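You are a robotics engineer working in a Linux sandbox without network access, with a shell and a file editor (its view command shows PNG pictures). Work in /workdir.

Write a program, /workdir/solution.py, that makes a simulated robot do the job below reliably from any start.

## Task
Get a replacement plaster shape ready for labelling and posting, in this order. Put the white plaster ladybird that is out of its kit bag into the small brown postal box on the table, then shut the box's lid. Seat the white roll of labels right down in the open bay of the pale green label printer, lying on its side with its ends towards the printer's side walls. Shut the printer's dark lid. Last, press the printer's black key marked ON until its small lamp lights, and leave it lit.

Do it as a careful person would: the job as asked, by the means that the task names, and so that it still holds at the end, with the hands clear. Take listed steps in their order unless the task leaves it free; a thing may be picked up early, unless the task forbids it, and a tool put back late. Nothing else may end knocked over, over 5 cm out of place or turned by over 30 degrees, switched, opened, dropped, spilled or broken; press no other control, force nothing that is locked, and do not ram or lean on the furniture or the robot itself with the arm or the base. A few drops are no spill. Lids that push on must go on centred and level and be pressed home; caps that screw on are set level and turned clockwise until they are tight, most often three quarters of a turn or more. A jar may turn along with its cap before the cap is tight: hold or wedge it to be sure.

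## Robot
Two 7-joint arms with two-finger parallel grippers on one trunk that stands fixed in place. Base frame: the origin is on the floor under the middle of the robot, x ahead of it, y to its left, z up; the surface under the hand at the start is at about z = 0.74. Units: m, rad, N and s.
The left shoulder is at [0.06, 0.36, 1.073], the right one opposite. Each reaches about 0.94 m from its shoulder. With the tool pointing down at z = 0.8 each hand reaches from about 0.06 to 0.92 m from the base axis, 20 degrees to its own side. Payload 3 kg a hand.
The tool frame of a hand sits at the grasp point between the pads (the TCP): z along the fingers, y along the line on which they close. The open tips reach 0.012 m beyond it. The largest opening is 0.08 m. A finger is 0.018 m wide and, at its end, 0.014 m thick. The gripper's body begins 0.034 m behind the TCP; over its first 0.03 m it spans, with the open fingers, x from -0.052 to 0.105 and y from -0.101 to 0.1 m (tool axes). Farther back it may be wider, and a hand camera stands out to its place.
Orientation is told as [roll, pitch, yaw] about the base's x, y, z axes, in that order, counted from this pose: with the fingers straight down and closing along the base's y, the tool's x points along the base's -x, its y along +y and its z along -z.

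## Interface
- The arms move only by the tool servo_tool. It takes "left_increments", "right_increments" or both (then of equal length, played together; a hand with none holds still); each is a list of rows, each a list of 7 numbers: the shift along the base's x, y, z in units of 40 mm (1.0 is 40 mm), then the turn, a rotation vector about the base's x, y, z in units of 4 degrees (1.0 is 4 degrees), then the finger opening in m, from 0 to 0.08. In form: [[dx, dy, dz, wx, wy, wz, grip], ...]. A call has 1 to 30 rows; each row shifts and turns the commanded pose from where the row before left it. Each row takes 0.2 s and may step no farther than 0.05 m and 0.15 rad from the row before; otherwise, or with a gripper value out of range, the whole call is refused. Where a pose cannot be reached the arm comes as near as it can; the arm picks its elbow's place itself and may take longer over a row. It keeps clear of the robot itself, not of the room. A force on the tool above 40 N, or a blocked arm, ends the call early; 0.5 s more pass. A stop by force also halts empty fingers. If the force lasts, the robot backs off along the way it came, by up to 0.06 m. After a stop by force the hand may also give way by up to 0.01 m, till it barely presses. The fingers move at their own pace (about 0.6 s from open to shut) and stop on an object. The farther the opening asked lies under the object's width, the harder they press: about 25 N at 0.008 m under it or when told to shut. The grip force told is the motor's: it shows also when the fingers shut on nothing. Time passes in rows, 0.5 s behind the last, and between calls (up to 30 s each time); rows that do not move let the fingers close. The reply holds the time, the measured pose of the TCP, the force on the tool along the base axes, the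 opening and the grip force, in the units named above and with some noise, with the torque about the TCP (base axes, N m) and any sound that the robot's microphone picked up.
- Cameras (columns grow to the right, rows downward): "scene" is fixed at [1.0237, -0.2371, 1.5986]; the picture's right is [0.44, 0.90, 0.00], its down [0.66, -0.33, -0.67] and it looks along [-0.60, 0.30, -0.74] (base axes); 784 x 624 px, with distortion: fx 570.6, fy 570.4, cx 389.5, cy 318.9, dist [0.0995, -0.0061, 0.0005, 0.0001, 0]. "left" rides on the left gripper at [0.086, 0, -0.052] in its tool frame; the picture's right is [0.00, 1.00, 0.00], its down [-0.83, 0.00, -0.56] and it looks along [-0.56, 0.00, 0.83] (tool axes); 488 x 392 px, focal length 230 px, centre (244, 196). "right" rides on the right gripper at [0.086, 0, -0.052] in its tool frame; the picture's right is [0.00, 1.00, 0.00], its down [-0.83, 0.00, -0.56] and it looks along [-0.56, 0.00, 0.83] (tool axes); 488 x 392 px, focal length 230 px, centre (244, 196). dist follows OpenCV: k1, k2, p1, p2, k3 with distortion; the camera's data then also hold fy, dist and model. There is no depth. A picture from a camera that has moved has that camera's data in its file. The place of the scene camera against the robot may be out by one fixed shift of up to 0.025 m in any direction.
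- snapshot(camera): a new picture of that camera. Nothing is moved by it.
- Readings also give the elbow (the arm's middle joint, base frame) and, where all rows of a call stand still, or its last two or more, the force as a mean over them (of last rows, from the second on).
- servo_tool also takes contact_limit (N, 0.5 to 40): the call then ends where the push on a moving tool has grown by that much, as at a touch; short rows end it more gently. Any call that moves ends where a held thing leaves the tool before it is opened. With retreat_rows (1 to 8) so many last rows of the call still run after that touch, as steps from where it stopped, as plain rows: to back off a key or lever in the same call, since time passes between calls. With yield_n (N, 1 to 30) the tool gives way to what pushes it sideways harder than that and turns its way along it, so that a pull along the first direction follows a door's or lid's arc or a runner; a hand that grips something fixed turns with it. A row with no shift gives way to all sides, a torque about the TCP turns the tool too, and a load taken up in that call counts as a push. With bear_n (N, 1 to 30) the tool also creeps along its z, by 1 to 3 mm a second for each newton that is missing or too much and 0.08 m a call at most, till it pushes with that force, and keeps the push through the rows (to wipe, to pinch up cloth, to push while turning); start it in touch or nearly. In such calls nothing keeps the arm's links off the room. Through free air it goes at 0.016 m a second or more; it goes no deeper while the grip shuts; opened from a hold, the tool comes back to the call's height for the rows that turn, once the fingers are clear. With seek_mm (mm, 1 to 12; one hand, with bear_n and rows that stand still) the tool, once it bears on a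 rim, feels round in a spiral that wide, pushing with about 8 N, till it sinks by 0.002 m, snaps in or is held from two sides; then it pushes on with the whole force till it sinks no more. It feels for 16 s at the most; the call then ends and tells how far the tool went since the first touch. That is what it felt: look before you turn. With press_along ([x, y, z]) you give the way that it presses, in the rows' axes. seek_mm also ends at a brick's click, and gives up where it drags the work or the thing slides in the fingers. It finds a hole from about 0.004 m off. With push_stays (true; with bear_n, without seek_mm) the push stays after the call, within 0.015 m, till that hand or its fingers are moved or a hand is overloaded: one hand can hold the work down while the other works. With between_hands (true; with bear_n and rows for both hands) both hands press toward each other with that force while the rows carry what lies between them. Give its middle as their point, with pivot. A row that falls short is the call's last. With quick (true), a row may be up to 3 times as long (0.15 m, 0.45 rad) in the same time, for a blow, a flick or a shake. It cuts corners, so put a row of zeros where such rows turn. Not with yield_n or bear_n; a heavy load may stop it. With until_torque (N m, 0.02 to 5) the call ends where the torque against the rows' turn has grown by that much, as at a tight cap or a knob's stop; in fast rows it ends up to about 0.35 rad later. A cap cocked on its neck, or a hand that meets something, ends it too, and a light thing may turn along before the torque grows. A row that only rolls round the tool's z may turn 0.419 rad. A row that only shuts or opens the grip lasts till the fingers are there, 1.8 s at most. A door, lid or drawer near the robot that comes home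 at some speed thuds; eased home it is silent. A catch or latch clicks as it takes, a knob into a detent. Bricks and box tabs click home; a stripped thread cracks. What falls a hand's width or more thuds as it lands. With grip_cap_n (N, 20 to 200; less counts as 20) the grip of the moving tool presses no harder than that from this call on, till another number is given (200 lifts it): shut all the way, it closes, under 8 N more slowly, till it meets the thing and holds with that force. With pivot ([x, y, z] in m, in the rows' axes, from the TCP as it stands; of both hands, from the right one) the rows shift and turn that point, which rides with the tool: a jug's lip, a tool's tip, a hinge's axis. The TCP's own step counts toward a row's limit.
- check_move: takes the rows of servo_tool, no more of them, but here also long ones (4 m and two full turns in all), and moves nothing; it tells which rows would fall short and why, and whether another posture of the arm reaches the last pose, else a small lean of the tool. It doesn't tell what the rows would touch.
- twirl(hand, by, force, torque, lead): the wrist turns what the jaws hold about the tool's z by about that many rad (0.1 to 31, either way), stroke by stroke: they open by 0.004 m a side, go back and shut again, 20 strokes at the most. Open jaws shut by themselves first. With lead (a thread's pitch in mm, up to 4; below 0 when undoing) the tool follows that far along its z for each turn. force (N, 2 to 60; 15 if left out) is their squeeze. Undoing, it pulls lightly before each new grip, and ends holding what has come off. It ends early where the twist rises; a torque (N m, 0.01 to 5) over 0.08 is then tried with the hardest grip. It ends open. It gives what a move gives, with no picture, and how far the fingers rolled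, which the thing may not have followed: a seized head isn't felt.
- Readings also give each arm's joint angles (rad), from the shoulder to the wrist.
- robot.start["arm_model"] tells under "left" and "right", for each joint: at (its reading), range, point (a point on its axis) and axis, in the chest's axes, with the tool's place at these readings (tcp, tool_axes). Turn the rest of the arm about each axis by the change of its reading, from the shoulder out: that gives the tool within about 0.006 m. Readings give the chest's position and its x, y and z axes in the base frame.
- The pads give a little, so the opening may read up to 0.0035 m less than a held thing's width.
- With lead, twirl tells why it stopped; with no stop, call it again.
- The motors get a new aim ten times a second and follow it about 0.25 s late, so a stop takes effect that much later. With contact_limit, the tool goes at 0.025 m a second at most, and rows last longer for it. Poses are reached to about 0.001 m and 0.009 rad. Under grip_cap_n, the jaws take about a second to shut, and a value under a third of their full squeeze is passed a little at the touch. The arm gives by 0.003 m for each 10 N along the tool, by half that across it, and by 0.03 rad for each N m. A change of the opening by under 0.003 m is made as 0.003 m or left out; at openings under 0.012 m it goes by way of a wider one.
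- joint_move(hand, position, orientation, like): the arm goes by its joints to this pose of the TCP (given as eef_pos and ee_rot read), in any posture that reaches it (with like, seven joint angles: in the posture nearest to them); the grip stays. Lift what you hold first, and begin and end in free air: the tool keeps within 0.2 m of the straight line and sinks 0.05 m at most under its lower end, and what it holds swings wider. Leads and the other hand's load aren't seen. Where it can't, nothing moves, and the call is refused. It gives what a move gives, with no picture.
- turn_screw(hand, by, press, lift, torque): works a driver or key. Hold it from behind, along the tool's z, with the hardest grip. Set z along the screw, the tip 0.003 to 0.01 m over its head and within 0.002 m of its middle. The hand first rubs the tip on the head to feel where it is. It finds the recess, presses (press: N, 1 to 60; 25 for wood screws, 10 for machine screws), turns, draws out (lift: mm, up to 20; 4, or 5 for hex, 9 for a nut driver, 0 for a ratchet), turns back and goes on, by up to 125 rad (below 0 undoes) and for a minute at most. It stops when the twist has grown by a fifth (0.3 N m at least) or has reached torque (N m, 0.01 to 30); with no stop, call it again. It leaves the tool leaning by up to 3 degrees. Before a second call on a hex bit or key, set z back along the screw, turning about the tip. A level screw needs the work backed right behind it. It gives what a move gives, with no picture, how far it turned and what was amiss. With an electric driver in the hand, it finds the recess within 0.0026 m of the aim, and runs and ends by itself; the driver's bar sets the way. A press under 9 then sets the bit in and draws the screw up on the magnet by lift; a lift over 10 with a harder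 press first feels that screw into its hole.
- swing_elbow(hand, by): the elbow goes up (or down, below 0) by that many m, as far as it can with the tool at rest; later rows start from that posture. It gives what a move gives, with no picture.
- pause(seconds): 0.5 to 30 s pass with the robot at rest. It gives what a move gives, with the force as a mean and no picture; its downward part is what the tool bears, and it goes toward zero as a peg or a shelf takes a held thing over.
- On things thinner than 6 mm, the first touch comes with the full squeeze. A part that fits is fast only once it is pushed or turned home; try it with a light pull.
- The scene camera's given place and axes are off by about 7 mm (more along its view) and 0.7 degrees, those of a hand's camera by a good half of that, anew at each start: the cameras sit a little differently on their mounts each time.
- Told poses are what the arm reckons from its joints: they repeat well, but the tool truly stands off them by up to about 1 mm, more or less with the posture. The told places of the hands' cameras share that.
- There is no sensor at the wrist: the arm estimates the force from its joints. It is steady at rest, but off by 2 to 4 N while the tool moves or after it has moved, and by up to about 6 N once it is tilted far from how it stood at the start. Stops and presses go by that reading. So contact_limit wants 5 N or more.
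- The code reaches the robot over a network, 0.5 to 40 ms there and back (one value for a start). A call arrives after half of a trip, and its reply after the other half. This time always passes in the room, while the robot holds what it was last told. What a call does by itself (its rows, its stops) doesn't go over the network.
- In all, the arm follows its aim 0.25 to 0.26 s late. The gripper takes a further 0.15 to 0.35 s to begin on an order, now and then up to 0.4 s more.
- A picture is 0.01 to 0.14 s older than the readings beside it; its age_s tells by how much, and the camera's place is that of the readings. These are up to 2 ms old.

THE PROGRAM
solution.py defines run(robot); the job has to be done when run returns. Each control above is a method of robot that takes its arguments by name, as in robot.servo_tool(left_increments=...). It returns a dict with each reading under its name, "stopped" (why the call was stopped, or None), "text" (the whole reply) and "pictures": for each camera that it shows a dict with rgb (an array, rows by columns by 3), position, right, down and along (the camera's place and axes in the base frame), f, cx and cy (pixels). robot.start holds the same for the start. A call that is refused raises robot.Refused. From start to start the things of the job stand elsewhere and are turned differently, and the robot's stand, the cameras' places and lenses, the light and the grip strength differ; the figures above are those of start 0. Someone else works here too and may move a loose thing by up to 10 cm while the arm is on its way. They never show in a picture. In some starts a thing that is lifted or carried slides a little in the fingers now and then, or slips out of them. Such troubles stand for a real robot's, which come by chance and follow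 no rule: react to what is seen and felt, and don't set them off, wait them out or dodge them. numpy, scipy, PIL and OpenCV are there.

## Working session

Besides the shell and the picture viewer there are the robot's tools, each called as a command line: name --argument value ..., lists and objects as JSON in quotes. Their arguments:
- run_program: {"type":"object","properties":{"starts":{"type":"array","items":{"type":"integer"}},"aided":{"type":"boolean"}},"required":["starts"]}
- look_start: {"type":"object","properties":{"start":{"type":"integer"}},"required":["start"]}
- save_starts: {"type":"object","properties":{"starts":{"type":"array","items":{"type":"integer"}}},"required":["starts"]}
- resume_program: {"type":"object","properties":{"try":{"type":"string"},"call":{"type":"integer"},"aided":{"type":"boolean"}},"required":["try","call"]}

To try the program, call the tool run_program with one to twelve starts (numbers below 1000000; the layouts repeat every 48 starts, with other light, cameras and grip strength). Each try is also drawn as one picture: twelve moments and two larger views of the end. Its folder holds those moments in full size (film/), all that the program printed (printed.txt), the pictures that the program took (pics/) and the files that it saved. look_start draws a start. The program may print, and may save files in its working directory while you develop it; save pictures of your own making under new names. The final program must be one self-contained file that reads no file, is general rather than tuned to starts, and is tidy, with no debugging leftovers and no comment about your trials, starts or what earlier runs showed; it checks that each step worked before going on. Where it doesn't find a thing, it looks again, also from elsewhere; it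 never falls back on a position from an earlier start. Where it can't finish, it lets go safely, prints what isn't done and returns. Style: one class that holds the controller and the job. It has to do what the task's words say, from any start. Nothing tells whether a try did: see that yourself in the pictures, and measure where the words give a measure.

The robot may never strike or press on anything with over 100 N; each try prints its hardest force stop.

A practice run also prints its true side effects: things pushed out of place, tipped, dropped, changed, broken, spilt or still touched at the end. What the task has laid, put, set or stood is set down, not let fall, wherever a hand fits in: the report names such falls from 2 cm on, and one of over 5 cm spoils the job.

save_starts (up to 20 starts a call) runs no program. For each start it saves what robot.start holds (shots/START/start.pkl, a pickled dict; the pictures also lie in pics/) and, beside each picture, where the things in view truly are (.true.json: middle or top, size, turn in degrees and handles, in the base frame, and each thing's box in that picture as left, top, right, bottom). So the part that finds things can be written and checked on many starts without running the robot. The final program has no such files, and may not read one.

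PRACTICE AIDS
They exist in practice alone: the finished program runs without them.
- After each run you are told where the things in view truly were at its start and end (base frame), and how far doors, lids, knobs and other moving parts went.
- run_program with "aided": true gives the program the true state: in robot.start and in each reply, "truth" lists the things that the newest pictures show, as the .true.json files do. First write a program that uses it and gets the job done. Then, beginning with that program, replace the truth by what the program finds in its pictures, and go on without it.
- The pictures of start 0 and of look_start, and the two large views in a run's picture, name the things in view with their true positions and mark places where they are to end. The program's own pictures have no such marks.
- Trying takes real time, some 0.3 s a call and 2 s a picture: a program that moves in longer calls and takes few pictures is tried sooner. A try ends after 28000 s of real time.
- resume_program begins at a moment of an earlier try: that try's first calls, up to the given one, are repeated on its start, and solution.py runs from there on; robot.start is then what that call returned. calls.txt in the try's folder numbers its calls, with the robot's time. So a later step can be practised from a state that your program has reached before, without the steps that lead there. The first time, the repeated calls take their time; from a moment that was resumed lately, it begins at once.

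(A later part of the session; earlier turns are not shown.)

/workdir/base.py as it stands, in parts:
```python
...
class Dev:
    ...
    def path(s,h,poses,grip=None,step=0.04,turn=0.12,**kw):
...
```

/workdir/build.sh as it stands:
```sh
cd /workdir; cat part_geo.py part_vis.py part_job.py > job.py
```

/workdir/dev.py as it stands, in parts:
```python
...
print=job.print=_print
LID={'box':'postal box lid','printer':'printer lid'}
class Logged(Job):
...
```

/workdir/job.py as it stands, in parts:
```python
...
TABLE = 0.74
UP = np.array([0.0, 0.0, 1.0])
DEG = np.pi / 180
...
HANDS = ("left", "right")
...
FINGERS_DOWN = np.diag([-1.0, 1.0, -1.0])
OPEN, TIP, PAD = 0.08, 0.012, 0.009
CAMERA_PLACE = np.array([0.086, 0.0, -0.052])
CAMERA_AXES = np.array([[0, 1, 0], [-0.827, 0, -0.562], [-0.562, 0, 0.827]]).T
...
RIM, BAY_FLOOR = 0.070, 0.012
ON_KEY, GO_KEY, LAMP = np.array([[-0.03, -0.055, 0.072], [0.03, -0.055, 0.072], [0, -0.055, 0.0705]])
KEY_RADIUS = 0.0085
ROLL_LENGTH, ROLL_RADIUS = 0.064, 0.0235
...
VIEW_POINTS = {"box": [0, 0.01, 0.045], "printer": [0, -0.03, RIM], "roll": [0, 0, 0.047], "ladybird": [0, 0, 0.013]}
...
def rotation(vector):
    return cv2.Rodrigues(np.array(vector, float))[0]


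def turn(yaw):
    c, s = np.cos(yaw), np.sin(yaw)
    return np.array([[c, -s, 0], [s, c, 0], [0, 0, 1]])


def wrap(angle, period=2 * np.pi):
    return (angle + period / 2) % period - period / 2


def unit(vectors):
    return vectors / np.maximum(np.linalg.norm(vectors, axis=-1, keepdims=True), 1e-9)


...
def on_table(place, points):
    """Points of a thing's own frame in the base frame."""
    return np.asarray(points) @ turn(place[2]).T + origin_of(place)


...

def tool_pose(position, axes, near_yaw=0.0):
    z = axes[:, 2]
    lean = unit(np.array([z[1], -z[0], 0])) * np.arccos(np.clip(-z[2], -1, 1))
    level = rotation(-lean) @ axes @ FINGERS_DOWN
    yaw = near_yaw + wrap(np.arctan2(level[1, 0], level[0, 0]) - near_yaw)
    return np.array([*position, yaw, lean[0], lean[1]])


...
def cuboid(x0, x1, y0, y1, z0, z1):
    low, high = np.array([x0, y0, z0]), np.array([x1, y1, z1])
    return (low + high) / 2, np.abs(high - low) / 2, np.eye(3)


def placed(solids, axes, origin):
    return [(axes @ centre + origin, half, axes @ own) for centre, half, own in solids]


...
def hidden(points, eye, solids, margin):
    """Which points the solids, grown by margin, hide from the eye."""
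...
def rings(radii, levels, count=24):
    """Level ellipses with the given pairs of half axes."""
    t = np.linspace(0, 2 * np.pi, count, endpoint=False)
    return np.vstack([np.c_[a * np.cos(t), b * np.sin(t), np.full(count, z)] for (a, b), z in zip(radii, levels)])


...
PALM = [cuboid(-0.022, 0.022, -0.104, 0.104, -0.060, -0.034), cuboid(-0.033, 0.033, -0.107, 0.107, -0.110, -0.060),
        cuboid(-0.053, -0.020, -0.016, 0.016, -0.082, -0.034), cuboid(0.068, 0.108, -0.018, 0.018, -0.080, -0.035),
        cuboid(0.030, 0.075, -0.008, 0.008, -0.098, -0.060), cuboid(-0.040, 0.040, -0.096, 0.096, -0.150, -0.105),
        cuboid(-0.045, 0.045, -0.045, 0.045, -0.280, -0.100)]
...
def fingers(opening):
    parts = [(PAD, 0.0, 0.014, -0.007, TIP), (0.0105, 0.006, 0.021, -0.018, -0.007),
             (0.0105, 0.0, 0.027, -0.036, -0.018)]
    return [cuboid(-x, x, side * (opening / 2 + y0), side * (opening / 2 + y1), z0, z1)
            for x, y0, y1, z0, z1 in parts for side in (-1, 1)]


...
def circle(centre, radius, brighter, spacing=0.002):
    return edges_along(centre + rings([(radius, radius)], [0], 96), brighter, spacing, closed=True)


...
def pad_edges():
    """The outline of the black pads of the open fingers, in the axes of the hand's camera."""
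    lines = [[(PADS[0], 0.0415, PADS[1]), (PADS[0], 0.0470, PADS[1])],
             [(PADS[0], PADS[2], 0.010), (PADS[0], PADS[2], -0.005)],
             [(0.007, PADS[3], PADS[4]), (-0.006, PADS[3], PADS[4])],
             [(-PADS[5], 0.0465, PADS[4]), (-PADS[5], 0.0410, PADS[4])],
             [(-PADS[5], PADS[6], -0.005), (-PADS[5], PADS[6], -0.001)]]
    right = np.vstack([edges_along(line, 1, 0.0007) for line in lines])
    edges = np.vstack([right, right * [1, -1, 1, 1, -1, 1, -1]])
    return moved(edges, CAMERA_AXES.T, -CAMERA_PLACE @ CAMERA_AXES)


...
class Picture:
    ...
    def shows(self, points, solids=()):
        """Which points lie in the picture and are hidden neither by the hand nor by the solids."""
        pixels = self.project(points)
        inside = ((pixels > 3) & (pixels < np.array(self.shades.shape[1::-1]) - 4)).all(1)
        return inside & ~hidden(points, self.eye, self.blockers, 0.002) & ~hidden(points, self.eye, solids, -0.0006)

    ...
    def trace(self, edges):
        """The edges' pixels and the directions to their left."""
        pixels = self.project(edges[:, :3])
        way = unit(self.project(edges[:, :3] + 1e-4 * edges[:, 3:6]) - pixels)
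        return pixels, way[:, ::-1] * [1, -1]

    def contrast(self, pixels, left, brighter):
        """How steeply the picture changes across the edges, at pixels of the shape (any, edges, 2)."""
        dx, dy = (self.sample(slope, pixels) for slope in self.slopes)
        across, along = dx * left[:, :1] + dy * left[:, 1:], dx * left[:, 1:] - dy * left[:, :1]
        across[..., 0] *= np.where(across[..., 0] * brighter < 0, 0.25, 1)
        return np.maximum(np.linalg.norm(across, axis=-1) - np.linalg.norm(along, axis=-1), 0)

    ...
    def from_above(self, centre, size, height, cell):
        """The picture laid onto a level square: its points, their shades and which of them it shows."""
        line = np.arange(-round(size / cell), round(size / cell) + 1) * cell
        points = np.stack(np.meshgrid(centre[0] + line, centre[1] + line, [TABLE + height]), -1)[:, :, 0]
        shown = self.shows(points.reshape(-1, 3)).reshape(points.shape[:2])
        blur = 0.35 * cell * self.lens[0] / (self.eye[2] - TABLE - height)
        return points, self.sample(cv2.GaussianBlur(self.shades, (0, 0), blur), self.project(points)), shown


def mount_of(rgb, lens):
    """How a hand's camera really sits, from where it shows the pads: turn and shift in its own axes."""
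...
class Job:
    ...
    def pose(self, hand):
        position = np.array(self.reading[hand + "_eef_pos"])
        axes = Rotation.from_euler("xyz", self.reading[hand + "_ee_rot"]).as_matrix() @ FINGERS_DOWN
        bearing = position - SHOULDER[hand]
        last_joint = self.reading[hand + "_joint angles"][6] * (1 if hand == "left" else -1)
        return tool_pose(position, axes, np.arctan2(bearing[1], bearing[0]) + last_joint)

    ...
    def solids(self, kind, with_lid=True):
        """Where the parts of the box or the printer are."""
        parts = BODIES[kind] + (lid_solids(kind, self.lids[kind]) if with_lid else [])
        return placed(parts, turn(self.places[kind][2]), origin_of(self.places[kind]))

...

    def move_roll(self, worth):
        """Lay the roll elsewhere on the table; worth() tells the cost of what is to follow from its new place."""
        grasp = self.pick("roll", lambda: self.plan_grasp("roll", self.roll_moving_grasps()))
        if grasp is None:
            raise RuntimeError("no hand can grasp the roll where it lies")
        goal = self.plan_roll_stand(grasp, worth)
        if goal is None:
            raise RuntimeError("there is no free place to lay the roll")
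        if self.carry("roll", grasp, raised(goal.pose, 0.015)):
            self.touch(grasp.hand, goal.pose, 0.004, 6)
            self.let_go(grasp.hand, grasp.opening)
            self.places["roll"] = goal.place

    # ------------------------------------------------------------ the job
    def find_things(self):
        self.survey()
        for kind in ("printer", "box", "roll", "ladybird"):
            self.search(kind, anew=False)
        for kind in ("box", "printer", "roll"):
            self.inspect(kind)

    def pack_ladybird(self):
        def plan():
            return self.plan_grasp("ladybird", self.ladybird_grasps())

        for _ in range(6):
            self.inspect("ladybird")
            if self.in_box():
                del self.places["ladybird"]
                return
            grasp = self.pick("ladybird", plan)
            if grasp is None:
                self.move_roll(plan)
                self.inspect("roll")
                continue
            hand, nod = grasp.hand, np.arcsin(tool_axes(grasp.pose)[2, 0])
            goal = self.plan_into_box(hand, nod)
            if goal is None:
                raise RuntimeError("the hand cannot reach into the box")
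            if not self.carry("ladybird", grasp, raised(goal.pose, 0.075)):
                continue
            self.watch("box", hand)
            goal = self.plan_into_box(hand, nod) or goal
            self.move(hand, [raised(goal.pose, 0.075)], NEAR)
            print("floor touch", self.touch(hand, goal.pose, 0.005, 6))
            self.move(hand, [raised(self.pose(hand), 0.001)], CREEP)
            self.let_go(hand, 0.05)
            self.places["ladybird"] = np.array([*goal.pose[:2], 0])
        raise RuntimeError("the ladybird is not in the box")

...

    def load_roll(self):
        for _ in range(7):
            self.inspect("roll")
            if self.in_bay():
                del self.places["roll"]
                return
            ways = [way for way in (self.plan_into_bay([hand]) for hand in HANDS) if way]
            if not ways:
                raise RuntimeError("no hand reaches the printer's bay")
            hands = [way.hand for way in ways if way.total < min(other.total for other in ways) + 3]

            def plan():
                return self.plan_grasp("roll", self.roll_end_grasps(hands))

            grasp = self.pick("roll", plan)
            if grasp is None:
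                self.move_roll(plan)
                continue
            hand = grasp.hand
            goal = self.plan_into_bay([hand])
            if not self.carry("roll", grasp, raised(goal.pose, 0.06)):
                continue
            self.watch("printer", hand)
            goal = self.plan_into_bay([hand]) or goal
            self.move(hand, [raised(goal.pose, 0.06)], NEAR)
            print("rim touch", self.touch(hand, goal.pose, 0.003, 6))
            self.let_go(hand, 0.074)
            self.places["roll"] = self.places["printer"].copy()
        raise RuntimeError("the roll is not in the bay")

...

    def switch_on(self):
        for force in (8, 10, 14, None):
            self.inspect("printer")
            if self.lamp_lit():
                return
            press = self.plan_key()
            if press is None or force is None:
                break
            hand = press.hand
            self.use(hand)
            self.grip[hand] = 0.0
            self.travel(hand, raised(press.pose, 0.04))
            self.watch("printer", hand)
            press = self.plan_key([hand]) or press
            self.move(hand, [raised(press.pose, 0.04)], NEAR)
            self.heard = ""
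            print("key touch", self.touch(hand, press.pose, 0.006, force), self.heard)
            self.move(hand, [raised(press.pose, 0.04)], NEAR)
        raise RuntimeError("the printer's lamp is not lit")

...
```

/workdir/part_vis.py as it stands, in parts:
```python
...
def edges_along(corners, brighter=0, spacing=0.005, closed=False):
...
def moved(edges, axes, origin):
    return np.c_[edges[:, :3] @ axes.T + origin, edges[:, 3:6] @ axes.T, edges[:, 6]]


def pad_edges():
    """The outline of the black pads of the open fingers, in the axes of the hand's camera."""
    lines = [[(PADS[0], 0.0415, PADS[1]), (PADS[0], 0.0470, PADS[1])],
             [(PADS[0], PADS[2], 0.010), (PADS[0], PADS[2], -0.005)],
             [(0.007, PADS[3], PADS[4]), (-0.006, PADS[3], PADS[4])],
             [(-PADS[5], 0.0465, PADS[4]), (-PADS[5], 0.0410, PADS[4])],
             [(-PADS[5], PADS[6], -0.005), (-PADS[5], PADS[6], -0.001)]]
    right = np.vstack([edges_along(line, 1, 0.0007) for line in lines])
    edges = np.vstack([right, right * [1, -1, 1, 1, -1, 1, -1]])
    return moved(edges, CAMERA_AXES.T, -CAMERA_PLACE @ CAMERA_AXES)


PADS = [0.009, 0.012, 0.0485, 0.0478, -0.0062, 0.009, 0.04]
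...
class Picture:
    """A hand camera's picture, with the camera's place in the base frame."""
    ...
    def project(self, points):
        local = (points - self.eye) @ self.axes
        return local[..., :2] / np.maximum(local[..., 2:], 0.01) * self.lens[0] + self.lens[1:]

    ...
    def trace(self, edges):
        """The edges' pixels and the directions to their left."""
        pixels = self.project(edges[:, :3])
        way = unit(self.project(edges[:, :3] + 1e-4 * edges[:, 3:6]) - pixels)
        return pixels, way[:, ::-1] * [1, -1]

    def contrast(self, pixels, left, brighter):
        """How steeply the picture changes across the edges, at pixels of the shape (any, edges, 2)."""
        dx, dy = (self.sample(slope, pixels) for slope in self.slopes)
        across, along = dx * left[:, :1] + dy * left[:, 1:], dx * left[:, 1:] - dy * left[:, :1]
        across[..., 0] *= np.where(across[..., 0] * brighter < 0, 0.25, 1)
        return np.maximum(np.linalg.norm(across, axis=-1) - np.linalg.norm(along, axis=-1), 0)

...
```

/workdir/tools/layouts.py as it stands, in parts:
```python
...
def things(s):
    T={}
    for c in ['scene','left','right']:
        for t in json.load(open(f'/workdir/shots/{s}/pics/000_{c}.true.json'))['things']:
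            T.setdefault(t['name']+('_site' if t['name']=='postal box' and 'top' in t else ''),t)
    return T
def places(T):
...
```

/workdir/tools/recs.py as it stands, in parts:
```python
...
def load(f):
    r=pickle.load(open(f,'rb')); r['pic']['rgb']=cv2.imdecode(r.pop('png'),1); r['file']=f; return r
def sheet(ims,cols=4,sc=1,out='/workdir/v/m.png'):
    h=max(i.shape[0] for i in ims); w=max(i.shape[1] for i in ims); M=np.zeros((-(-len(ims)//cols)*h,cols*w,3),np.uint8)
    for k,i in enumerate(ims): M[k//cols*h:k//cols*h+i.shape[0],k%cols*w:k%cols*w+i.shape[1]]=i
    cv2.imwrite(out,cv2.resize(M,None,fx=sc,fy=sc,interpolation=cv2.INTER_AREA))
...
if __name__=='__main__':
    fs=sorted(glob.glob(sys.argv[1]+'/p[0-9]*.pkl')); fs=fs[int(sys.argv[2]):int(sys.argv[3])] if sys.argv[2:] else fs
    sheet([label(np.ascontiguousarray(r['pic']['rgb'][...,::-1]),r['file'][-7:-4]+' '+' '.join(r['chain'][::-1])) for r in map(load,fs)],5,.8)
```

View /workdir/v/m.png

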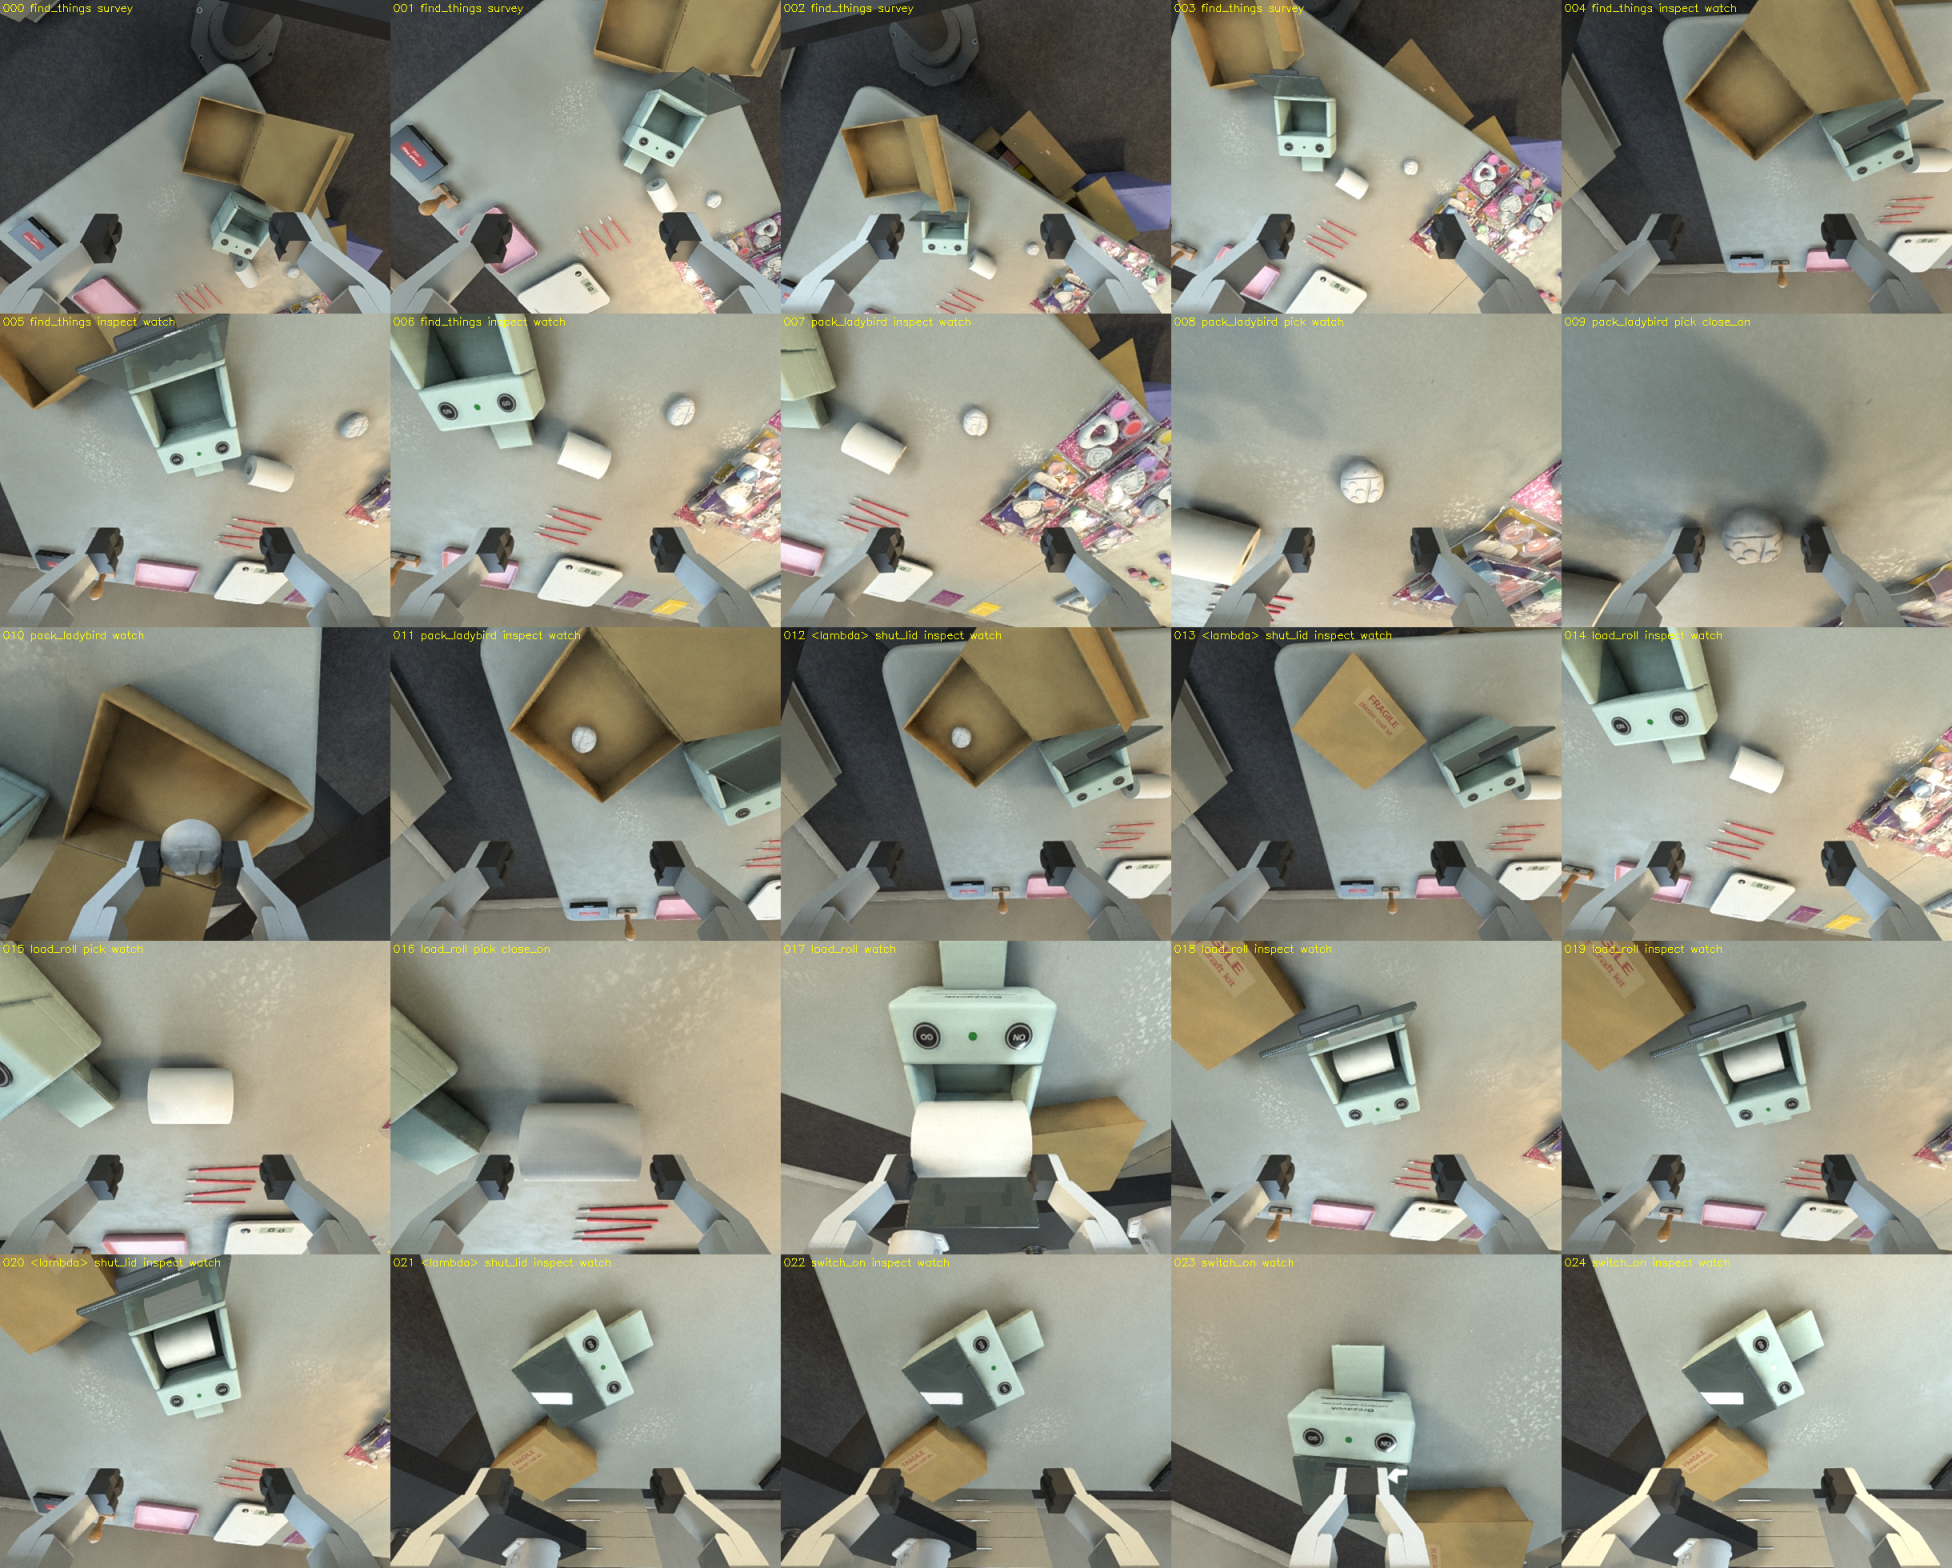

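```bash
cd /workdir && sh build.sh && cat > tools/padmean.py <<'E'
import sys; sys.path[:0]=['/workdir','/workdir/tools']
import job; from job import *; from recs import *
lens=np.array([230.4,243.5,195.5])
D=[(s,h,cv2.imread(f'shots/{s}/pics/000_{h}.png')[...,::-1]) for s in range(48) for h in HANDS]
V=np.array([mount_of(im,lens) for s,h,im in D])
# warp each picture onto plane x=0 of the tool about the right pad
ims=[]
for sgn in (1,-1):
    acc=0
    u,v=np.meshgrid(np.arange(300,400,.125),np.arange(250,340,.125))
    if sgn<0: u=487-u
    d=np.stack([(u-lens[1])/lens[0],(v-lens[2])/lens[0],np.ones_like(u)],-1)
    c=(np.array([0.004,0,0.002])-CAMERA_PLACE)@CAMERA_AXES
    P=d*c[2]
    for (s,h,im),m in zip(D,V):
        Q=P@rotation(m[3:]).T+m[:3]; px=(Q[...,:2]/Q[...,2:]*lens[0]+lens[1:]).astype(np.float32)
        acc=acc+cv2.remap(np.sqrt(im.astype(np.float32)/255),px,None,cv2.INTER_CUBIC)
    z=np.ascontiguousarray((np.clip(acc/96*1.3,0,1)*255).astype(np.uint8)[...,::-1])
    e=pad_edges(); px=e[:,:2]/e[:,2:3]*lens[0]+lens[1:]
    if sgn<0: px[:,0]=487-px[:,0]
    for q in px: cv2.circle(z,tuple(((q-[300,250])*8).round().astype(int)),1,(0,0,255),-1)
    ims.append(z)
sheet(ims,2)
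E
python3 tools/padmean.py
```

```text
(no output)
```

View /workdir/v/m.png

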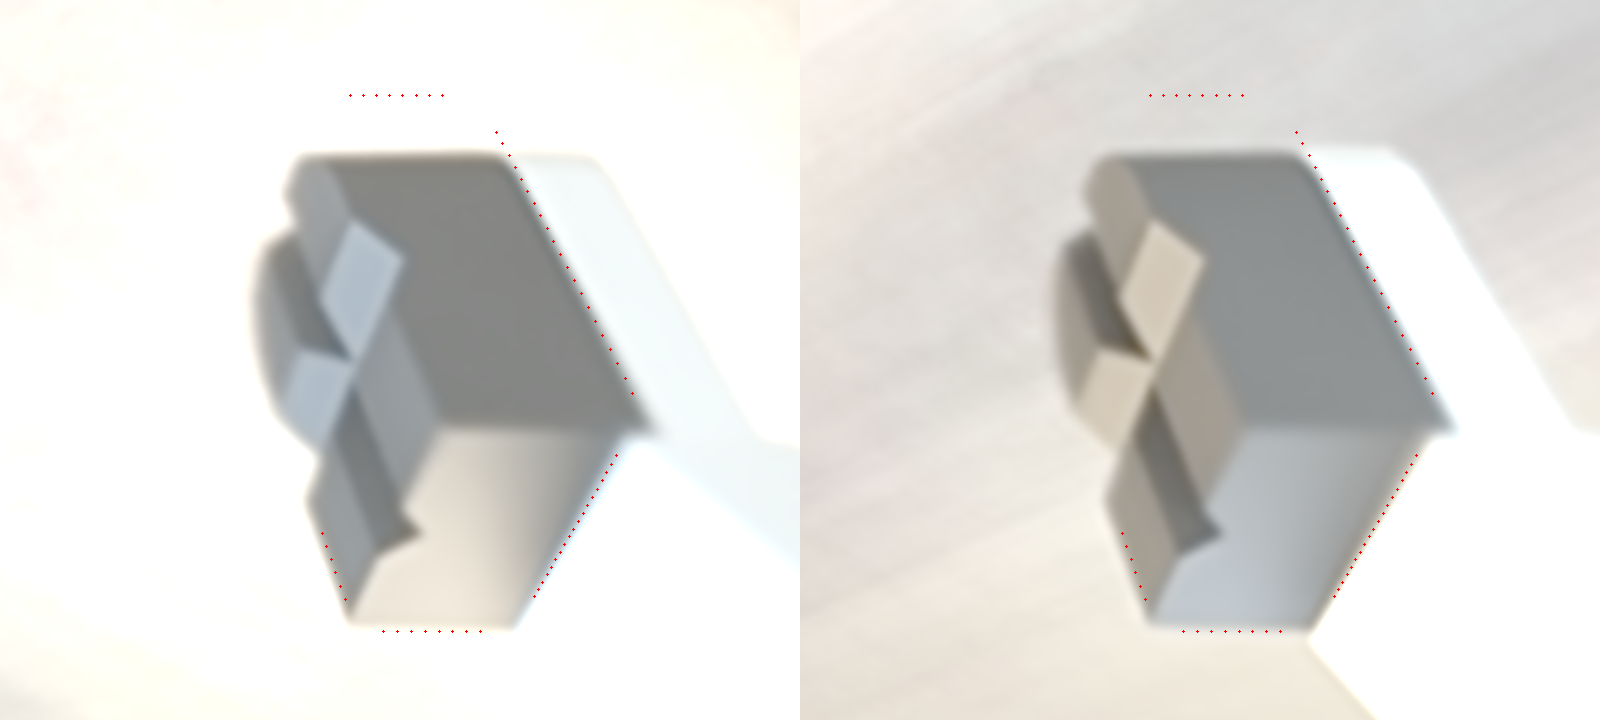

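```bash
cd /workdir && python3 - <<'E'
import re
s=open('part_vis.py').read()
a=s.index('    lines = [[(PADS[0]'); b=s.index('    right = np.vstack([edges_along(line, 1, 0.0007)')
s=s[:a]+'''    lines = [[(PAD, 0.0415, PADS[0]), (PAD, 0.047, PADS[0])],
             [(PAD, PADS[1], 0.007), (PAD, PADS[1], -0.005)],
             [(0.007, PADS[2], PADS[3]), (-0.006, PADS[2], PADS[3])],
             [(-PAD, 0.0465, PADS[3]), (-PAD, 0.041, PADS[3])],
             [(-PAD, PADS[4], -0.005), (-PAD, PADS[4], -0.001)]]
'''+s[b:]
s=re.sub(r'PADS = \[.*\]','PADS = [0.0084, 0.0485, 0.0478, -0.0062, 0.04]',s)
open('part_vis.py','w').write(s)
E
sh build.sh; cat > tools/padfit.py <<'E'
import sys; sys.path[:0]=['/workdir','/workdir/tools']
import job; from job import *; from recs import *
lens=np.array([230.4,243.5,195.5]); np.set_printoptions(suppress=True,precision=3,linewidth=200)
D=[cv2.imread(f'shots/{s}/pics/000_{h}.png')[...,::-1] for s in range(48) for h in HANDS]
PP=[Picture(im,lens,np.zeros(3),np.eye(3)) for im in D]
for it in range(3):
    V=np.array([mount_of(im,lens) for im in D]); R=[]
    for p,v in zip(PP,V):
        e=moved(pad_edges(),rotation(v[3:]),v[:3]); px,left=p.trace(e); st=np.linspace(-2,2,41)[:,None]; c=p.contrast(px+st[...,None]*left,left,e[:,6])**6+1e-30; R.append((st*c).sum(0)/c.sum(0))
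    R=np.median(R,0); p=PP[0]; e=pad_edges(); px,left=p.trace(e); J=[]
    for k in range(5):
        job.PADS[k]+=1e-5; J.append(((p.project(pad_edges()[:,:3])-px)*left).sum(1)*1e5); job.PADS[k]-=1e-5
    d=np.linalg.lstsq(np.array(J).T,R,rcond=None)[0]
    print('mean',V.mean(0)*1000,'sd',V.std(0)*1000,'rms',R.std(),'d',d*1000)
    for k in range(5): job.PADS[k]+=d[k]
    print(np.array(job.PADS)*1000)
print(R)
E
python3 tools/padfit.py
```

```text
mean [-0.276 -0.589 -0.577  0.169  0.032 -0.013] sd [2.601 2.444 4.378 0.103 0.618 4.39 ] rms 0.21849728485408737 d [-0.078  0.022  0.158  0.129 -0.185]
[ 8.322 48.522 47.958 -6.071 39.815]
mean [-0.276 -0.609 -0.56  -0.087 -0.003 -0.112] sd [2.607 2.438 4.386 0.134 0.639 4.487] rms 0.08612002759775104 d [-0.002  0.004  0.012  0.01  -0.   ]
[ 8.32  48.526 47.971 -6.061 39.815]
mean [-0.276 -0.606 -0.554 -0.102 -0.005 -0.115] sd [2.607 2.438 4.387 0.136 0.639 4.489] rms 0.0852288046703721 d [0.003 0.004 0.004 0.003 0.003]
[ 8.323 48.53  47.975 -6.058 39.817]
[-0.097 -0.083 -0.046 -0.039 -0.013  0.019  0.041  0.06  -0.18  -0.135 -0.118 -0.103 -0.089 -0.052 -0.014 -0.001  0.02   0.028  0.043  0.067  0.067  0.072  0.062  0.087  0.085 -0.15  -0.111 -0.075
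 -0.059 -0.06  -0.031 -0.047 -0.054 -0.033 -0.02   0.008  0.027  0.049  0.064  0.092  0.101  0.146  0.159  0.17   0.15   0.073  0.009 -0.051 -0.082 -0.116 -0.187 -0.263  0.157 -0.048 -0.116 -0.085
 -0.057 -0.046  0.07   0.05   0.012 -0.043 -0.07  -0.075 -0.105 -0.106  0.126  0.095  0.057  0.039  0.03   0.028  0.019 -0.014 -0.032 -0.057 -0.068 -0.088 -0.091 -0.099 -0.114 -0.118 -0.118 -0.011
 -0.017 -0.009 -0.013 -0.004 -0.001  0.006  0.01   0.019  0.02   0.031  0.028  0.022  0.026  0.008  0.017 -0.    -0.043 -0.05  -0.271 -0.237 -0.132 -0.036  0.029  0.062  0.11   0.128 -0.134  0.01
  0.043  0.008 -0.023 -0.02 ]
```

```bash
cd /workdir
cat > part_vis.py <<'E'


# ------------------------------------------------------------------- vision
# A set of edges has one row for each sample: its point, its direction, and +1 or -1
# if the picture is brighter or darker on its left (0 if either may be).
EDGE_CONTRAST = 0.022
CELL = 0.003
COLOUR_AXES = np.array([[1 / 3, 1 / 3, 1 / 3], [0.7, 0, -0.7], [-0.6, 1.2, -0.6]], np.float32)


def edges_along(corners, brighter=0, spacing=0.005, closed=False):
    corners = np.array([*corners, corners[0]] if closed else corners, float)
    lengths = np.r_[0, np.cumsum(np.linalg.norm(np.diff(corners, axis=0), axis=1))]
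    count = max(2, round(lengths[-1] / spacing))
    marks = (np.arange(count) + 0.5) / count * lengths[-1]
    piece = np.searchsorted(lengths, marks) - 1
    way = unit(corners[piece + 1] - corners[piece])
    return np.c_[corners[piece] + way * (marks - lengths[piece])[:, None], way, np.full(count, brighter)]


def oblong(x0, x1, y0, y1, z, brighter=0, spacing=0.006, rounded=0.002):
    corners = np.array([[x0, y0, z], [x1, y0, z], [x1, y1, z], [x0, y1, z]], float)
    sides = [(a, b, rounded * unit(b - a)) for a, b in zip(corners, np.roll(corners, -1, 0))]
    return np.vstack([edges_along([a + cut, b - cut], brighter, spacing) for a, b, cut in sides])


def circle(centre, radius, brighter, spacing=0.002):
    return edges_along(centre + rings([(radius, radius)], [0], 96), brighter, spacing, closed=True)


def moved(edges, axes, origin):
    return np.c_[edges[:, :3] @ axes.T + origin, edges[:, 3:6] @ axes.T, edges[:, 6]]


def pad_edges():
    """The outline of the black pads of the open fingers, in the axes of the hand's camera."""
    lines = [[(PAD, 0.0415, 0.0083), (PAD, 0.047, 0.0083)], [(PAD, 0.0485, 0.007), (PAD, 0.0485, -0.005)],
             [(0.007, 0.048, -0.006), (-0.006, 0.048, -0.006)], [(-PAD, 0.0465, -0.006), (-PAD, 0.041, -0.006)],
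             [(-PAD, 0.0398, -0.005), (-PAD, 0.0398, -0.001)]]
    right = np.vstack([edges_along(line, 1, 0.0007) for line in lines])
    edges = np.vstack([right, right * [1, -1, 1, 1, -1, 1, -1]])
    return moved(edges, CAMERA_AXES.T, -CAMERA_PLACE @ CAMERA_AXES)


# The level outlines by which things are first looked for, and their turns that differ.
OUTLINES = {
    "box": oblong(-0.08, 0.08, -0.0675, 0.0675, 0.045),
    "printer": np.vstack([circle(ON_KEY, KEY_RADIUS, -1), circle(GO_KEY, KEY_RADIUS, -1),
                          oblong(-0.044, 0.044, -0.033, 0.033, RIM, -1),
                          oblong(-0.051, 0.051, -0.072, 0.039, RIM - 0.001, 0, 0.008, 0.007)]),
    "roll": oblong(-0.033, 0.033, -0.025, 0.025, ROLL_RADIUS, 1, 0.003),
    "ladybird": circle(0.005 * UP, 0.0178, 1),
}
TURNS = {"box": np.arange(0, 180, 5) * DEG, "printer": np.arange(0, 360, 6) * DEG,
         "roll": np.arange(0, 180, 10) * DEG, "ladybird": np.zeros(1)}
BODY_EDGES = {
    "box": np.vstack([OUTLINES["box"], oblong(-0.08, 0.08, -0.0675, 0.0675, 0, 0, 0.012)]
                     + [edges_along([(x, y, 0.004), (x, y, 0.041)], 0, 0.009)
                        for x in (-0.08, 0.08) for y in (-0.0675, 0.0675)]),
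    "printer": OUTLINES["printer"],
}
LID_EDGES = {
    "box": edges_along([(-0.08, -0.01, 0), (-0.08, -0.137, 0), (0.08, -0.137, 0), (0.08, -0.01, 0)], 0, 0.008),
    "printer": edges_along([(-0.052, -0.005, 0.0015), (-0.052, -0.072, 0.0015), (0.052, -0.072, 0.0015),
                            (0.052, -0.005, 0.0015)], 0, 0.006),
}


def slopes(image):
    return [cv2.Sobel(image, -1, dx, 1 - dx, scale=1 / 8) for dx in (1, 0)]


def picture_of(rgb, lens, eye, axes, blockers=()):
    """A picture with its camera's data.  Its shades are the logarithms of brightness, redness and greenness."""
    shades = cv2.GaussianBlur(np.log(np.asarray(rgb, np.float32) + 12) @ COLOUR_AXES.T, (0, 0), 0.7)
    return SimpleNamespace(lens=lens, eye=eye, axes=axes, blockers=blockers, shades=shades, slopes=slopes(shades))


def project(picture, points):
    local = (points - picture.eye) @ picture.axes
    return local[..., :2] / np.maximum(local[..., 2:], 0.01) * picture.lens[0] + picture.lens[1:]


def shows(picture, points, solids=()):
    """Which points lie in the picture and are hidden neither by the hand nor by the solids."""
    pixels = project(picture, points)
    shown = ((pixels > 3) & (pixels < np.array(picture.shades.shape[1::-1]) - 4)).all(1)
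    for parts, margin in ((picture.blockers, 0.002), (solids, -0.0006)):
        shown[shown] = ~hidden(points[shown], picture.eye, parts, margin)
    return shown


def sample(image, pixels):
    grid = pixels.reshape(-1, pixels.shape[-2], 2).astype(np.float32)
    values = cv2.remap(image, grid, None, cv2.INTER_LINEAR, borderMode=cv2.BORDER_REPLICATE)
    return values.reshape(*pixels.shape[:-1], -1)


def shades_at(picture, points, solids=()):
    """The shades of those of the points that the picture shows."""
    return sample(picture.shades, project(picture, points))[shows(picture, points, solids)]


def trace(picture, edges):
    """The edges' pixels and the directions to their left."""
    pixels = project(picture, edges[:, :3])
    way = unit(project(picture, edges[:, :3] + 1e-4 * edges[:, 3:6]) - pixels)
    return pixels, way[:, ::-1] * [1, -1]


def contrast(picture, pixels, left, brighter):
    """How steeply the picture changes across the edges, at pixels of the shape (any, edges, 2)."""
    dx, dy = (sample(slope, pixels) for slope in picture.slopes)
    across, along = dx * left[:, :1] + dy * left[:, 1:], dx * left[:, 1:] - dy * left[:, :1]
    across[..., 0] *= np.where(across[..., 0] * brighter < 0, 0.25, 1)
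    return np.maximum(np.linalg.norm(across, axis=-1) - np.linalg.norm(along, axis=-1), 0)


def support(picture, edges, doubt=0):
    """From 0 to 1, how clearly the picture shows the edges at just their places; doubt counts as edges missed."""
    if not len(edges):
        return 0.0
    pixels, left = trace(picture, edges)
    steep = contrast(picture, pixels + np.arange(-4, 5)[:, None, None] * left, left, edges[:, 6])
    peak = np.maximum(steep[3:6].max(0) - 0.5 * np.maximum(steep[0], steep[-1]), 0)
    return np.sum(peak ** 2 / (peak ** 2 + (EDGE_CONTRAST / 2) ** 2)) / (len(edges) + doubt)


def fit(picture, model, values, spreads, ranges):
    """Adjust the values until the model's edges lie on the picture's, looking for these within each range in turn.

    model(values) picks the edges in view and returns the function that places them by the values.
    """
    values = start = np.array(values, float)
    for reach in ranges:
        place = model(values)
        edges = place(values)
        if len(edges) < 10:
            break
        pixels, left = trace(picture, edges)
        scale = np.maximum(reach * picture.lens[0] / np.linalg.norm(edges[:, :3] - picture.eye, axis=1), 2)
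        steps = np.linspace(-1, 1, 33)[:, None]
        steep = contrast(picture, pixels + (steps * scale)[..., None] * left, left, edges[:, 6])
        best = steps[np.argmax(np.sqrt(steep) * (1 - 0.5 * steps ** 2), 0), 0]
        weights = steep ** 4 * (np.abs(steps - best) * scale < 1.2) + 1e-30
        offsets = (weights * steps).sum(0) / weights.sum(0) * scale
        clear = steep.max(0) ** 2 / (steep.max(0) ** 2 + EDGE_CONTRAST ** 2)
        rates = np.stack([((project(picture, place(values + nudge)[:, :3]) - pixels) * left).sum(1) * 1000
                          for nudge in np.diag(spreads) / 1000], 1)
        change = np.zeros(len(values))
        for _ in range(4):
            weighted = rates.T * clear / (1 + ((offsets - rates @ change) / (0.35 * scale)) ** 2)
            change = np.linalg.solve(weighted @ rates + np.eye(len(values)),
                                     weighted @ offsets + (start - values) / spreads)
        values = values + change * spreads
    return values


def mount_of(rgb, lens):
    """How a hand's camera really sits, from where it shows the pads: shift and turn in its own axes."""
    picture, pads = picture_of(rgb, lens, np.zeros(3), np.eye(3)), pad_edges()
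    line = np.arange(-0.011, 0.0111, 0.001)
    shifts = np.stack(np.meshgrid(line, line, np.arange(-0.016, 0.0161, 0.002)), -1).reshape(-1, 1, 3)
    steep = contrast(picture, project(picture, pads[:, :3] + shifts), trace(picture, pads)[1], pads[:, 6])
    shift = shifts[np.argmax(np.sqrt(steep).sum(1)), 0]
    return fit(picture, lambda _: lambda v: moved(pads, rotation(v[3:]), v[:3]), [*shift, 0, 0, 0],
               [0.004, 0.004, 0.006, 0.002, 0.002, 0.004], (0.0015, 0.001, 0.001))


def from_above(picture, centre, size, height, solids=()):
    """The picture laid onto a level square: its points, their shades and which of them it shows."""
    line = np.arange(-round(size / CELL), round(size / CELL) + 1) * CELL
    points = np.stack(np.meshgrid(centre[0] + line, centre[1] + line, [TABLE + height]), -1)[:, :, 0]
    shown = shows(picture, points.reshape(-1, 3), solids).reshape(points.shape[:2])
    blur = 0.35 * CELL * picture.lens[0] / (picture.eye[2] - TABLE - height)
    return points, sample(cv2.GaussianBlur(picture.shades, (0, 0), blur), project(picture, points)), shown


def likely_places(picture, kind, centre, size, count):
    """The places within size of the centre at which the picture best matches the thing's outline."""
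    outline = OUTLINES[kind]
    rim = int(np.linalg.norm(outline[:, :2], axis=1).max() / CELL) + 1
    points, shades, shown = from_above(picture, centre, size + rim * CELL, outline[:, 2].mean())
    dx, dy = slopes(shades)
    gain = shown / ((dx ** 2 + dy ** 2).sum(-1) + EDGE_CONTRAST ** 2)
    layers = np.dstack([(dx ** 2 - dy ** 2).sum(-1) * gain, 2 * (dx * dy).sum(-1) * gain,
                        dx[..., 0] * np.sqrt(gain), dy[..., 0] * np.sqrt(gain)]).astype(np.float32)
    matches = []
    for yaw in TURNS[kind]:
        x, y, _, u, v, _, brighter = moved(outline, turn(yaw), 0).T
        template = np.zeros((2 * rim + 1, 2 * rim + 1, 4), np.float32)
        cells = tuple(np.rint(np.array([y, x]) / CELL).astype(int) + rim)
        np.add.at(template, cells, np.c_[v * v - u * u, -2 * u * v, -0.6 * v * brighter, 0.6 * u * brighter])
        matches.append(cv2.matchTemplate(layers, template, cv2.TM_CCORR))
    best, turns, points = np.max(matches, 0), np.argmax(matches, 0), points[rim:-rim, rim:-rim]
    peaks = (best == cv2.dilate(best, np.ones((7, 7)))) & (best > 0.1 * len(outline))
    order = np.argsort(-best[peaks])[:count]
    return list(np.c_[points[peaks][:, :2], TURNS[kind][turns[peaks]]][order])
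E
sh build.sh
cat > tools/data.py <<'E'
"""Logged pictures with truth, as calibrated pictures."""
import sys,os; sys.path[:0]=['/workdir','/workdir/tools']
import job; from job import *; from recs import *; from layouts import places,things
np.set_printoptions(suppress=True,precision=3,linewidth=200)
LID={'box':'postal box lid','printer':'printer lid'}
def lens_of(p): return np.array([p['f'],p['cx']-.5,p['cy']-.5])
def run_recs(run):
    R=[load(f) for f in sorted(glob.glob(run+'/p[0-9]*.pkl'))]; M={}
    for h in HANDS:
        ims=[r['pic']['rgb'] for r in R if r['camera']==h and r['read'][h+'_width']>.079][:5]
        if ims: M[h]=mount_of(np.mean(ims,0),lens_of([r for r in R if r['camera']==h][0]['pic']))
    for r in R:
        h=r['camera']; p=r['pic']; m=M[h]; told=np.array([p['right'],p['down'],p['along']]).T
        axes=told@rotation(m[3:]).T; eye=p['position']-axes@m[:3]
        ta=Rotation.from_euler('xyz',r['read'][h+'_ee_rot']).as_matrix()@FINGERS_DOWN; pos=np.array(r['read'][h+'_eef_pos']); w=r['read'][h+'_width']
        parts=fingers(w)+PALM[:1]
        if r['held']: parts=parts+([cuboid(-.024,.024,-.032,.032,.005,.052)] if w>.055 else [cuboid(-.025,.025,-.025,.025,-.02,.03)] if w>.042 else [cuboid(-.019,.019,-.019,.019,-.003,.014)])
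        r['picture']=picture_of(p['rgb'],lens_of(p),eye,axes,placed(parts,ta,pos)); r['true']=places(r['truth']); r['name']=run[5:].replace('start','')+'/'+r['file'][-7:-4]
        r['tlid']={k:r['known'][n]['now']*DEG for k,n in LID.items() if n in r['known']}
    return R
def runs(pat='runs/0[1-9]*'): return [r for r in sorted(glob.glob(pat)) if glob.glob(r+'/p000.pkl')]
def wanted(r):
    """kinds that the job asks of this picture"""
    c=r['chain']
    if 'kinds' in r: return r['kinds']
    if 'survey' in c: return list(OUTLINES)
    if 'switch_on' in c: return ['printer']
    if 'move_roll' in c: return ['roll']
    if 'pack_ladybird' in c: return ['box'] if r['held'] else ['ladybird']
    if 'load_roll' in c: return ['printer'] if r['held'] else ['roll']
    p=r['picture']; best=min((k for k in r['places'] if k in ('box','printer') or 'find_things' in c and k=='roll'),key=lambda k:np.linalg.norm(project(p,on_table(r['places'][k],VIEW_POINTS[k]))-[244,150]))
    return [best]
def err(kind,a,b):
    return np.linalg.norm(a[:2]-b[:2]), 0 if kind=='ladybird' else abs(wrap(a[2]-b[2],np.pi if kind=='roll' else 2*np.pi))/DEG
E
cat > tools/proptest.py <<'E'
from data import *; import time
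out={}; t0=time.time(); n=0
for run in runs():
    for r in run_recs(run):
        if 'survey' not in r['chain']: continue
        p=r['picture']
        for k,t in r['true'].items():
            vis=shows(p,on_table(t,OUTLINES[k][:,:3])).mean()
            if vis<.8: continue
            L=likely_places(p,k,[.65,0],.5,40); n+=1
            rank=[i for i,q in enumerate(L) if np.linalg.norm(q[:2]-t[:2])<.012 and (k=='ladybird' or abs(wrap(q[2]-t[2],2*np.pi if k=='printer' else np.pi))<.3)]
            out.setdefault(k,[]).append((rank[0] if rank else 99,r['name']))
print((time.time()-t0)/n)
for k,v in out.items(): print(k,len(v),[x for x in v if x[0]>0])
E
python3 tools/proptest.py; python3 - <<'E'
import pickle,numpy as np
F=set()
for s in range(48):
    d=pickle.load(open(f'/workdir/shots/{s}/start.pkl','rb'))
    for h in('left','right'):
        p=d['pictures'][h]; F.add((p['f'],p['cx'],p['cy'],p['rgb'].shape,'dist' in p, tuple(np.round(np.array(p['position'])-d[h+'_eef_pos'],3))))
print(F)
E
```

```text
1.018696953066819
roll 34 [(99, '010_1/000'), (99, '010_1/002'), (99, '010_10/000'), (6, '010_10/002'), (99, '010_13/002'), (99, '010_2/000'), (8, '010_26/000'), (21, '010_26/002'), (1, '010_26/003'), (99, '010_35/000'), (99, '010_35/002'), (99, '010_4/002'), (99, '010_41/000'), (99, '010_5/002'), (99, '010_7/000'), (99, '010_7/001'), (99, '010_7/002'), (99, '010_8/002')]
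box 29 []
printer 37 []
ladybird 39 [(1, '010_13/001'), (99, '010_8/002')]
{(230.4, 244.0, 196.0, (392, 488, 3), False, (np.float64(-0.085), np.float64(-0.0), np.float64(0.05))), (230.4, 244.0, 196.0, (392, 488, 3), False, (np.float64(-0.087), np.float64(-0.0), np.float64(0.051))), (230.4, 244.0, 196.0, (392, 488, 3), False, (np.float64(-0.087), np.float64(0.001), np.float64(0.05))), (230.4, 244.0, 196.0, (392, 488, 3), False, (np.float64(-0.087), np.float64(-0.001), np.float64(0.05))), (230.4, 244.0, 196.0, (392, 488, 3), False, (np.float64(-0.085), np.float64(0.001), np.float64(0.05))), (230.4, 244.0, 196.0, (392, 488, 3), False, (np.float64(-0.086), np.float64(0.001), np.float64(0.051))), (230.4, 244.0, 196.0, (392, 488, 3), False, (np.float64(-0.086), np.float64(-0.001), np.float64(0.051))), (230.4, 244.0, 196.0, (392, 488, 3), False, (np.float64(-0.088), np.float64(0.001), np.float64(0.05))), (230.4, 244.0, 196.0, (392, 488, 3), False, (np.float64(-0.087), np.float64(0.001), np.float64(0.051))), (230.4, 244.0, 196.0, (392, 488, 3), False, (np.float64(-0.086), np.float64(-0.0), np.float64(0.051))), (230.4, 244.0, 196.0, (392, 488, 3), False, (np.float64(-0.087), np.float64(-0.0), np.float64(0.05))), (230.4, 244.0, 196.0, (392, 488, 3), False, (np.float64(-0.086), np.float64(-0.0), np.float64(0.05))), (230.4, 244.0, 196.0, (392, 488, 3), False, (np.float64(-0.086), np.float64(-0.001), np.float64(0.05))), (230.4, 244.0, 196.0, (392, 488, 3), False, (np.float64(-0.087), np.float64(-0.001), np.float64(0.051)))}
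```

```bash
cd /workdir && python3 - <<'E'
import sys; sys.path[:0]=['/workdir','/workdir/tools']
from data import *
A=[]
for s in range(48):
    d=pickle.load(open(f'/workdir/shots/{s}/start.pkl','rb'))
    for h in HANDS:
        p=d['pictures'][h]; ta=Rotation.from_euler('xyz',d[h+'_ee_rot']).as_matrix()@FINGERS_DOWN
        A.append([*((p['position']-np.array(d[h+'_eef_pos']))@ta*1000),*(Rotation.from_matrix(ta.T@np.array([p['right'],p['down'],p['along']]).T@CAMERA_AXES.T).as_rotvec()/DEG)])
A=np.array(A); print(A.mean(0),A.std(0)); print(A[:6])
P=[places(things(s)) for s in range(48)]
for k in OUTLINES: a=np.array([p[k][:2] for p in P if k in p]); print(k,len(a),a.min(0),a.max(0))
R=run_recs('runs/010_start1')
for r in R[:8]:
    h=r['camera'];p=r['pic']; ta=Rotation.from_euler('xyz',r['read'][h+'_ee_rot']).as_matrix()@FINGERS_DOWN
    print(h,(p['position']-np.array(r['read'][h+'_eef_pos']))@ta*1000)
E
```

```text
[ 86.46   -0.038 -50.809   0.02   -0.007  -0.006] [0.457 0.431 0.281 0.058 0.056 0.053]
[[ 86.5    -0.3   -50.9     0.115  -0.051   0.001]
 [ 87.401   0.325 -50.7     0.109  -0.007  -0.062]
 [ 86.     -0.1   -50.9     0.084  -0.022  -0.04 ]
 [ 87.399  -0.2   -50.675   0.053   0.03   -0.018]
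 [ 86.4     0.1   -50.6     0.04    0.057  -0.091]
 [ 86.9    -0.8   -50.6     0.012   0.019  -0.068]]
box 48 [ 0.311 -0.221] [0.634 0.101]
printer 48 [ 0.487 -0.229] [0.85  0.231]
roll 48 [ 0.538 -0.126] [0.91  0.343]
ladybird 48 [ 0.482 -0.05 ] [0.895 0.339]
right [ 86.959  -0.061 -50.272]
right [ 86.865   0.351 -50.54 ]
left [ 85.783   0.093 -50.998]
left [ 86.098  -0.465 -51.211]
left [ 86.029  -0.014 -51.014]
left [ 86.315  -0.092 -51.001]
left [ 86.165  -0.001 -50.857]
left [ 86.372   0.194 -50.733]
```

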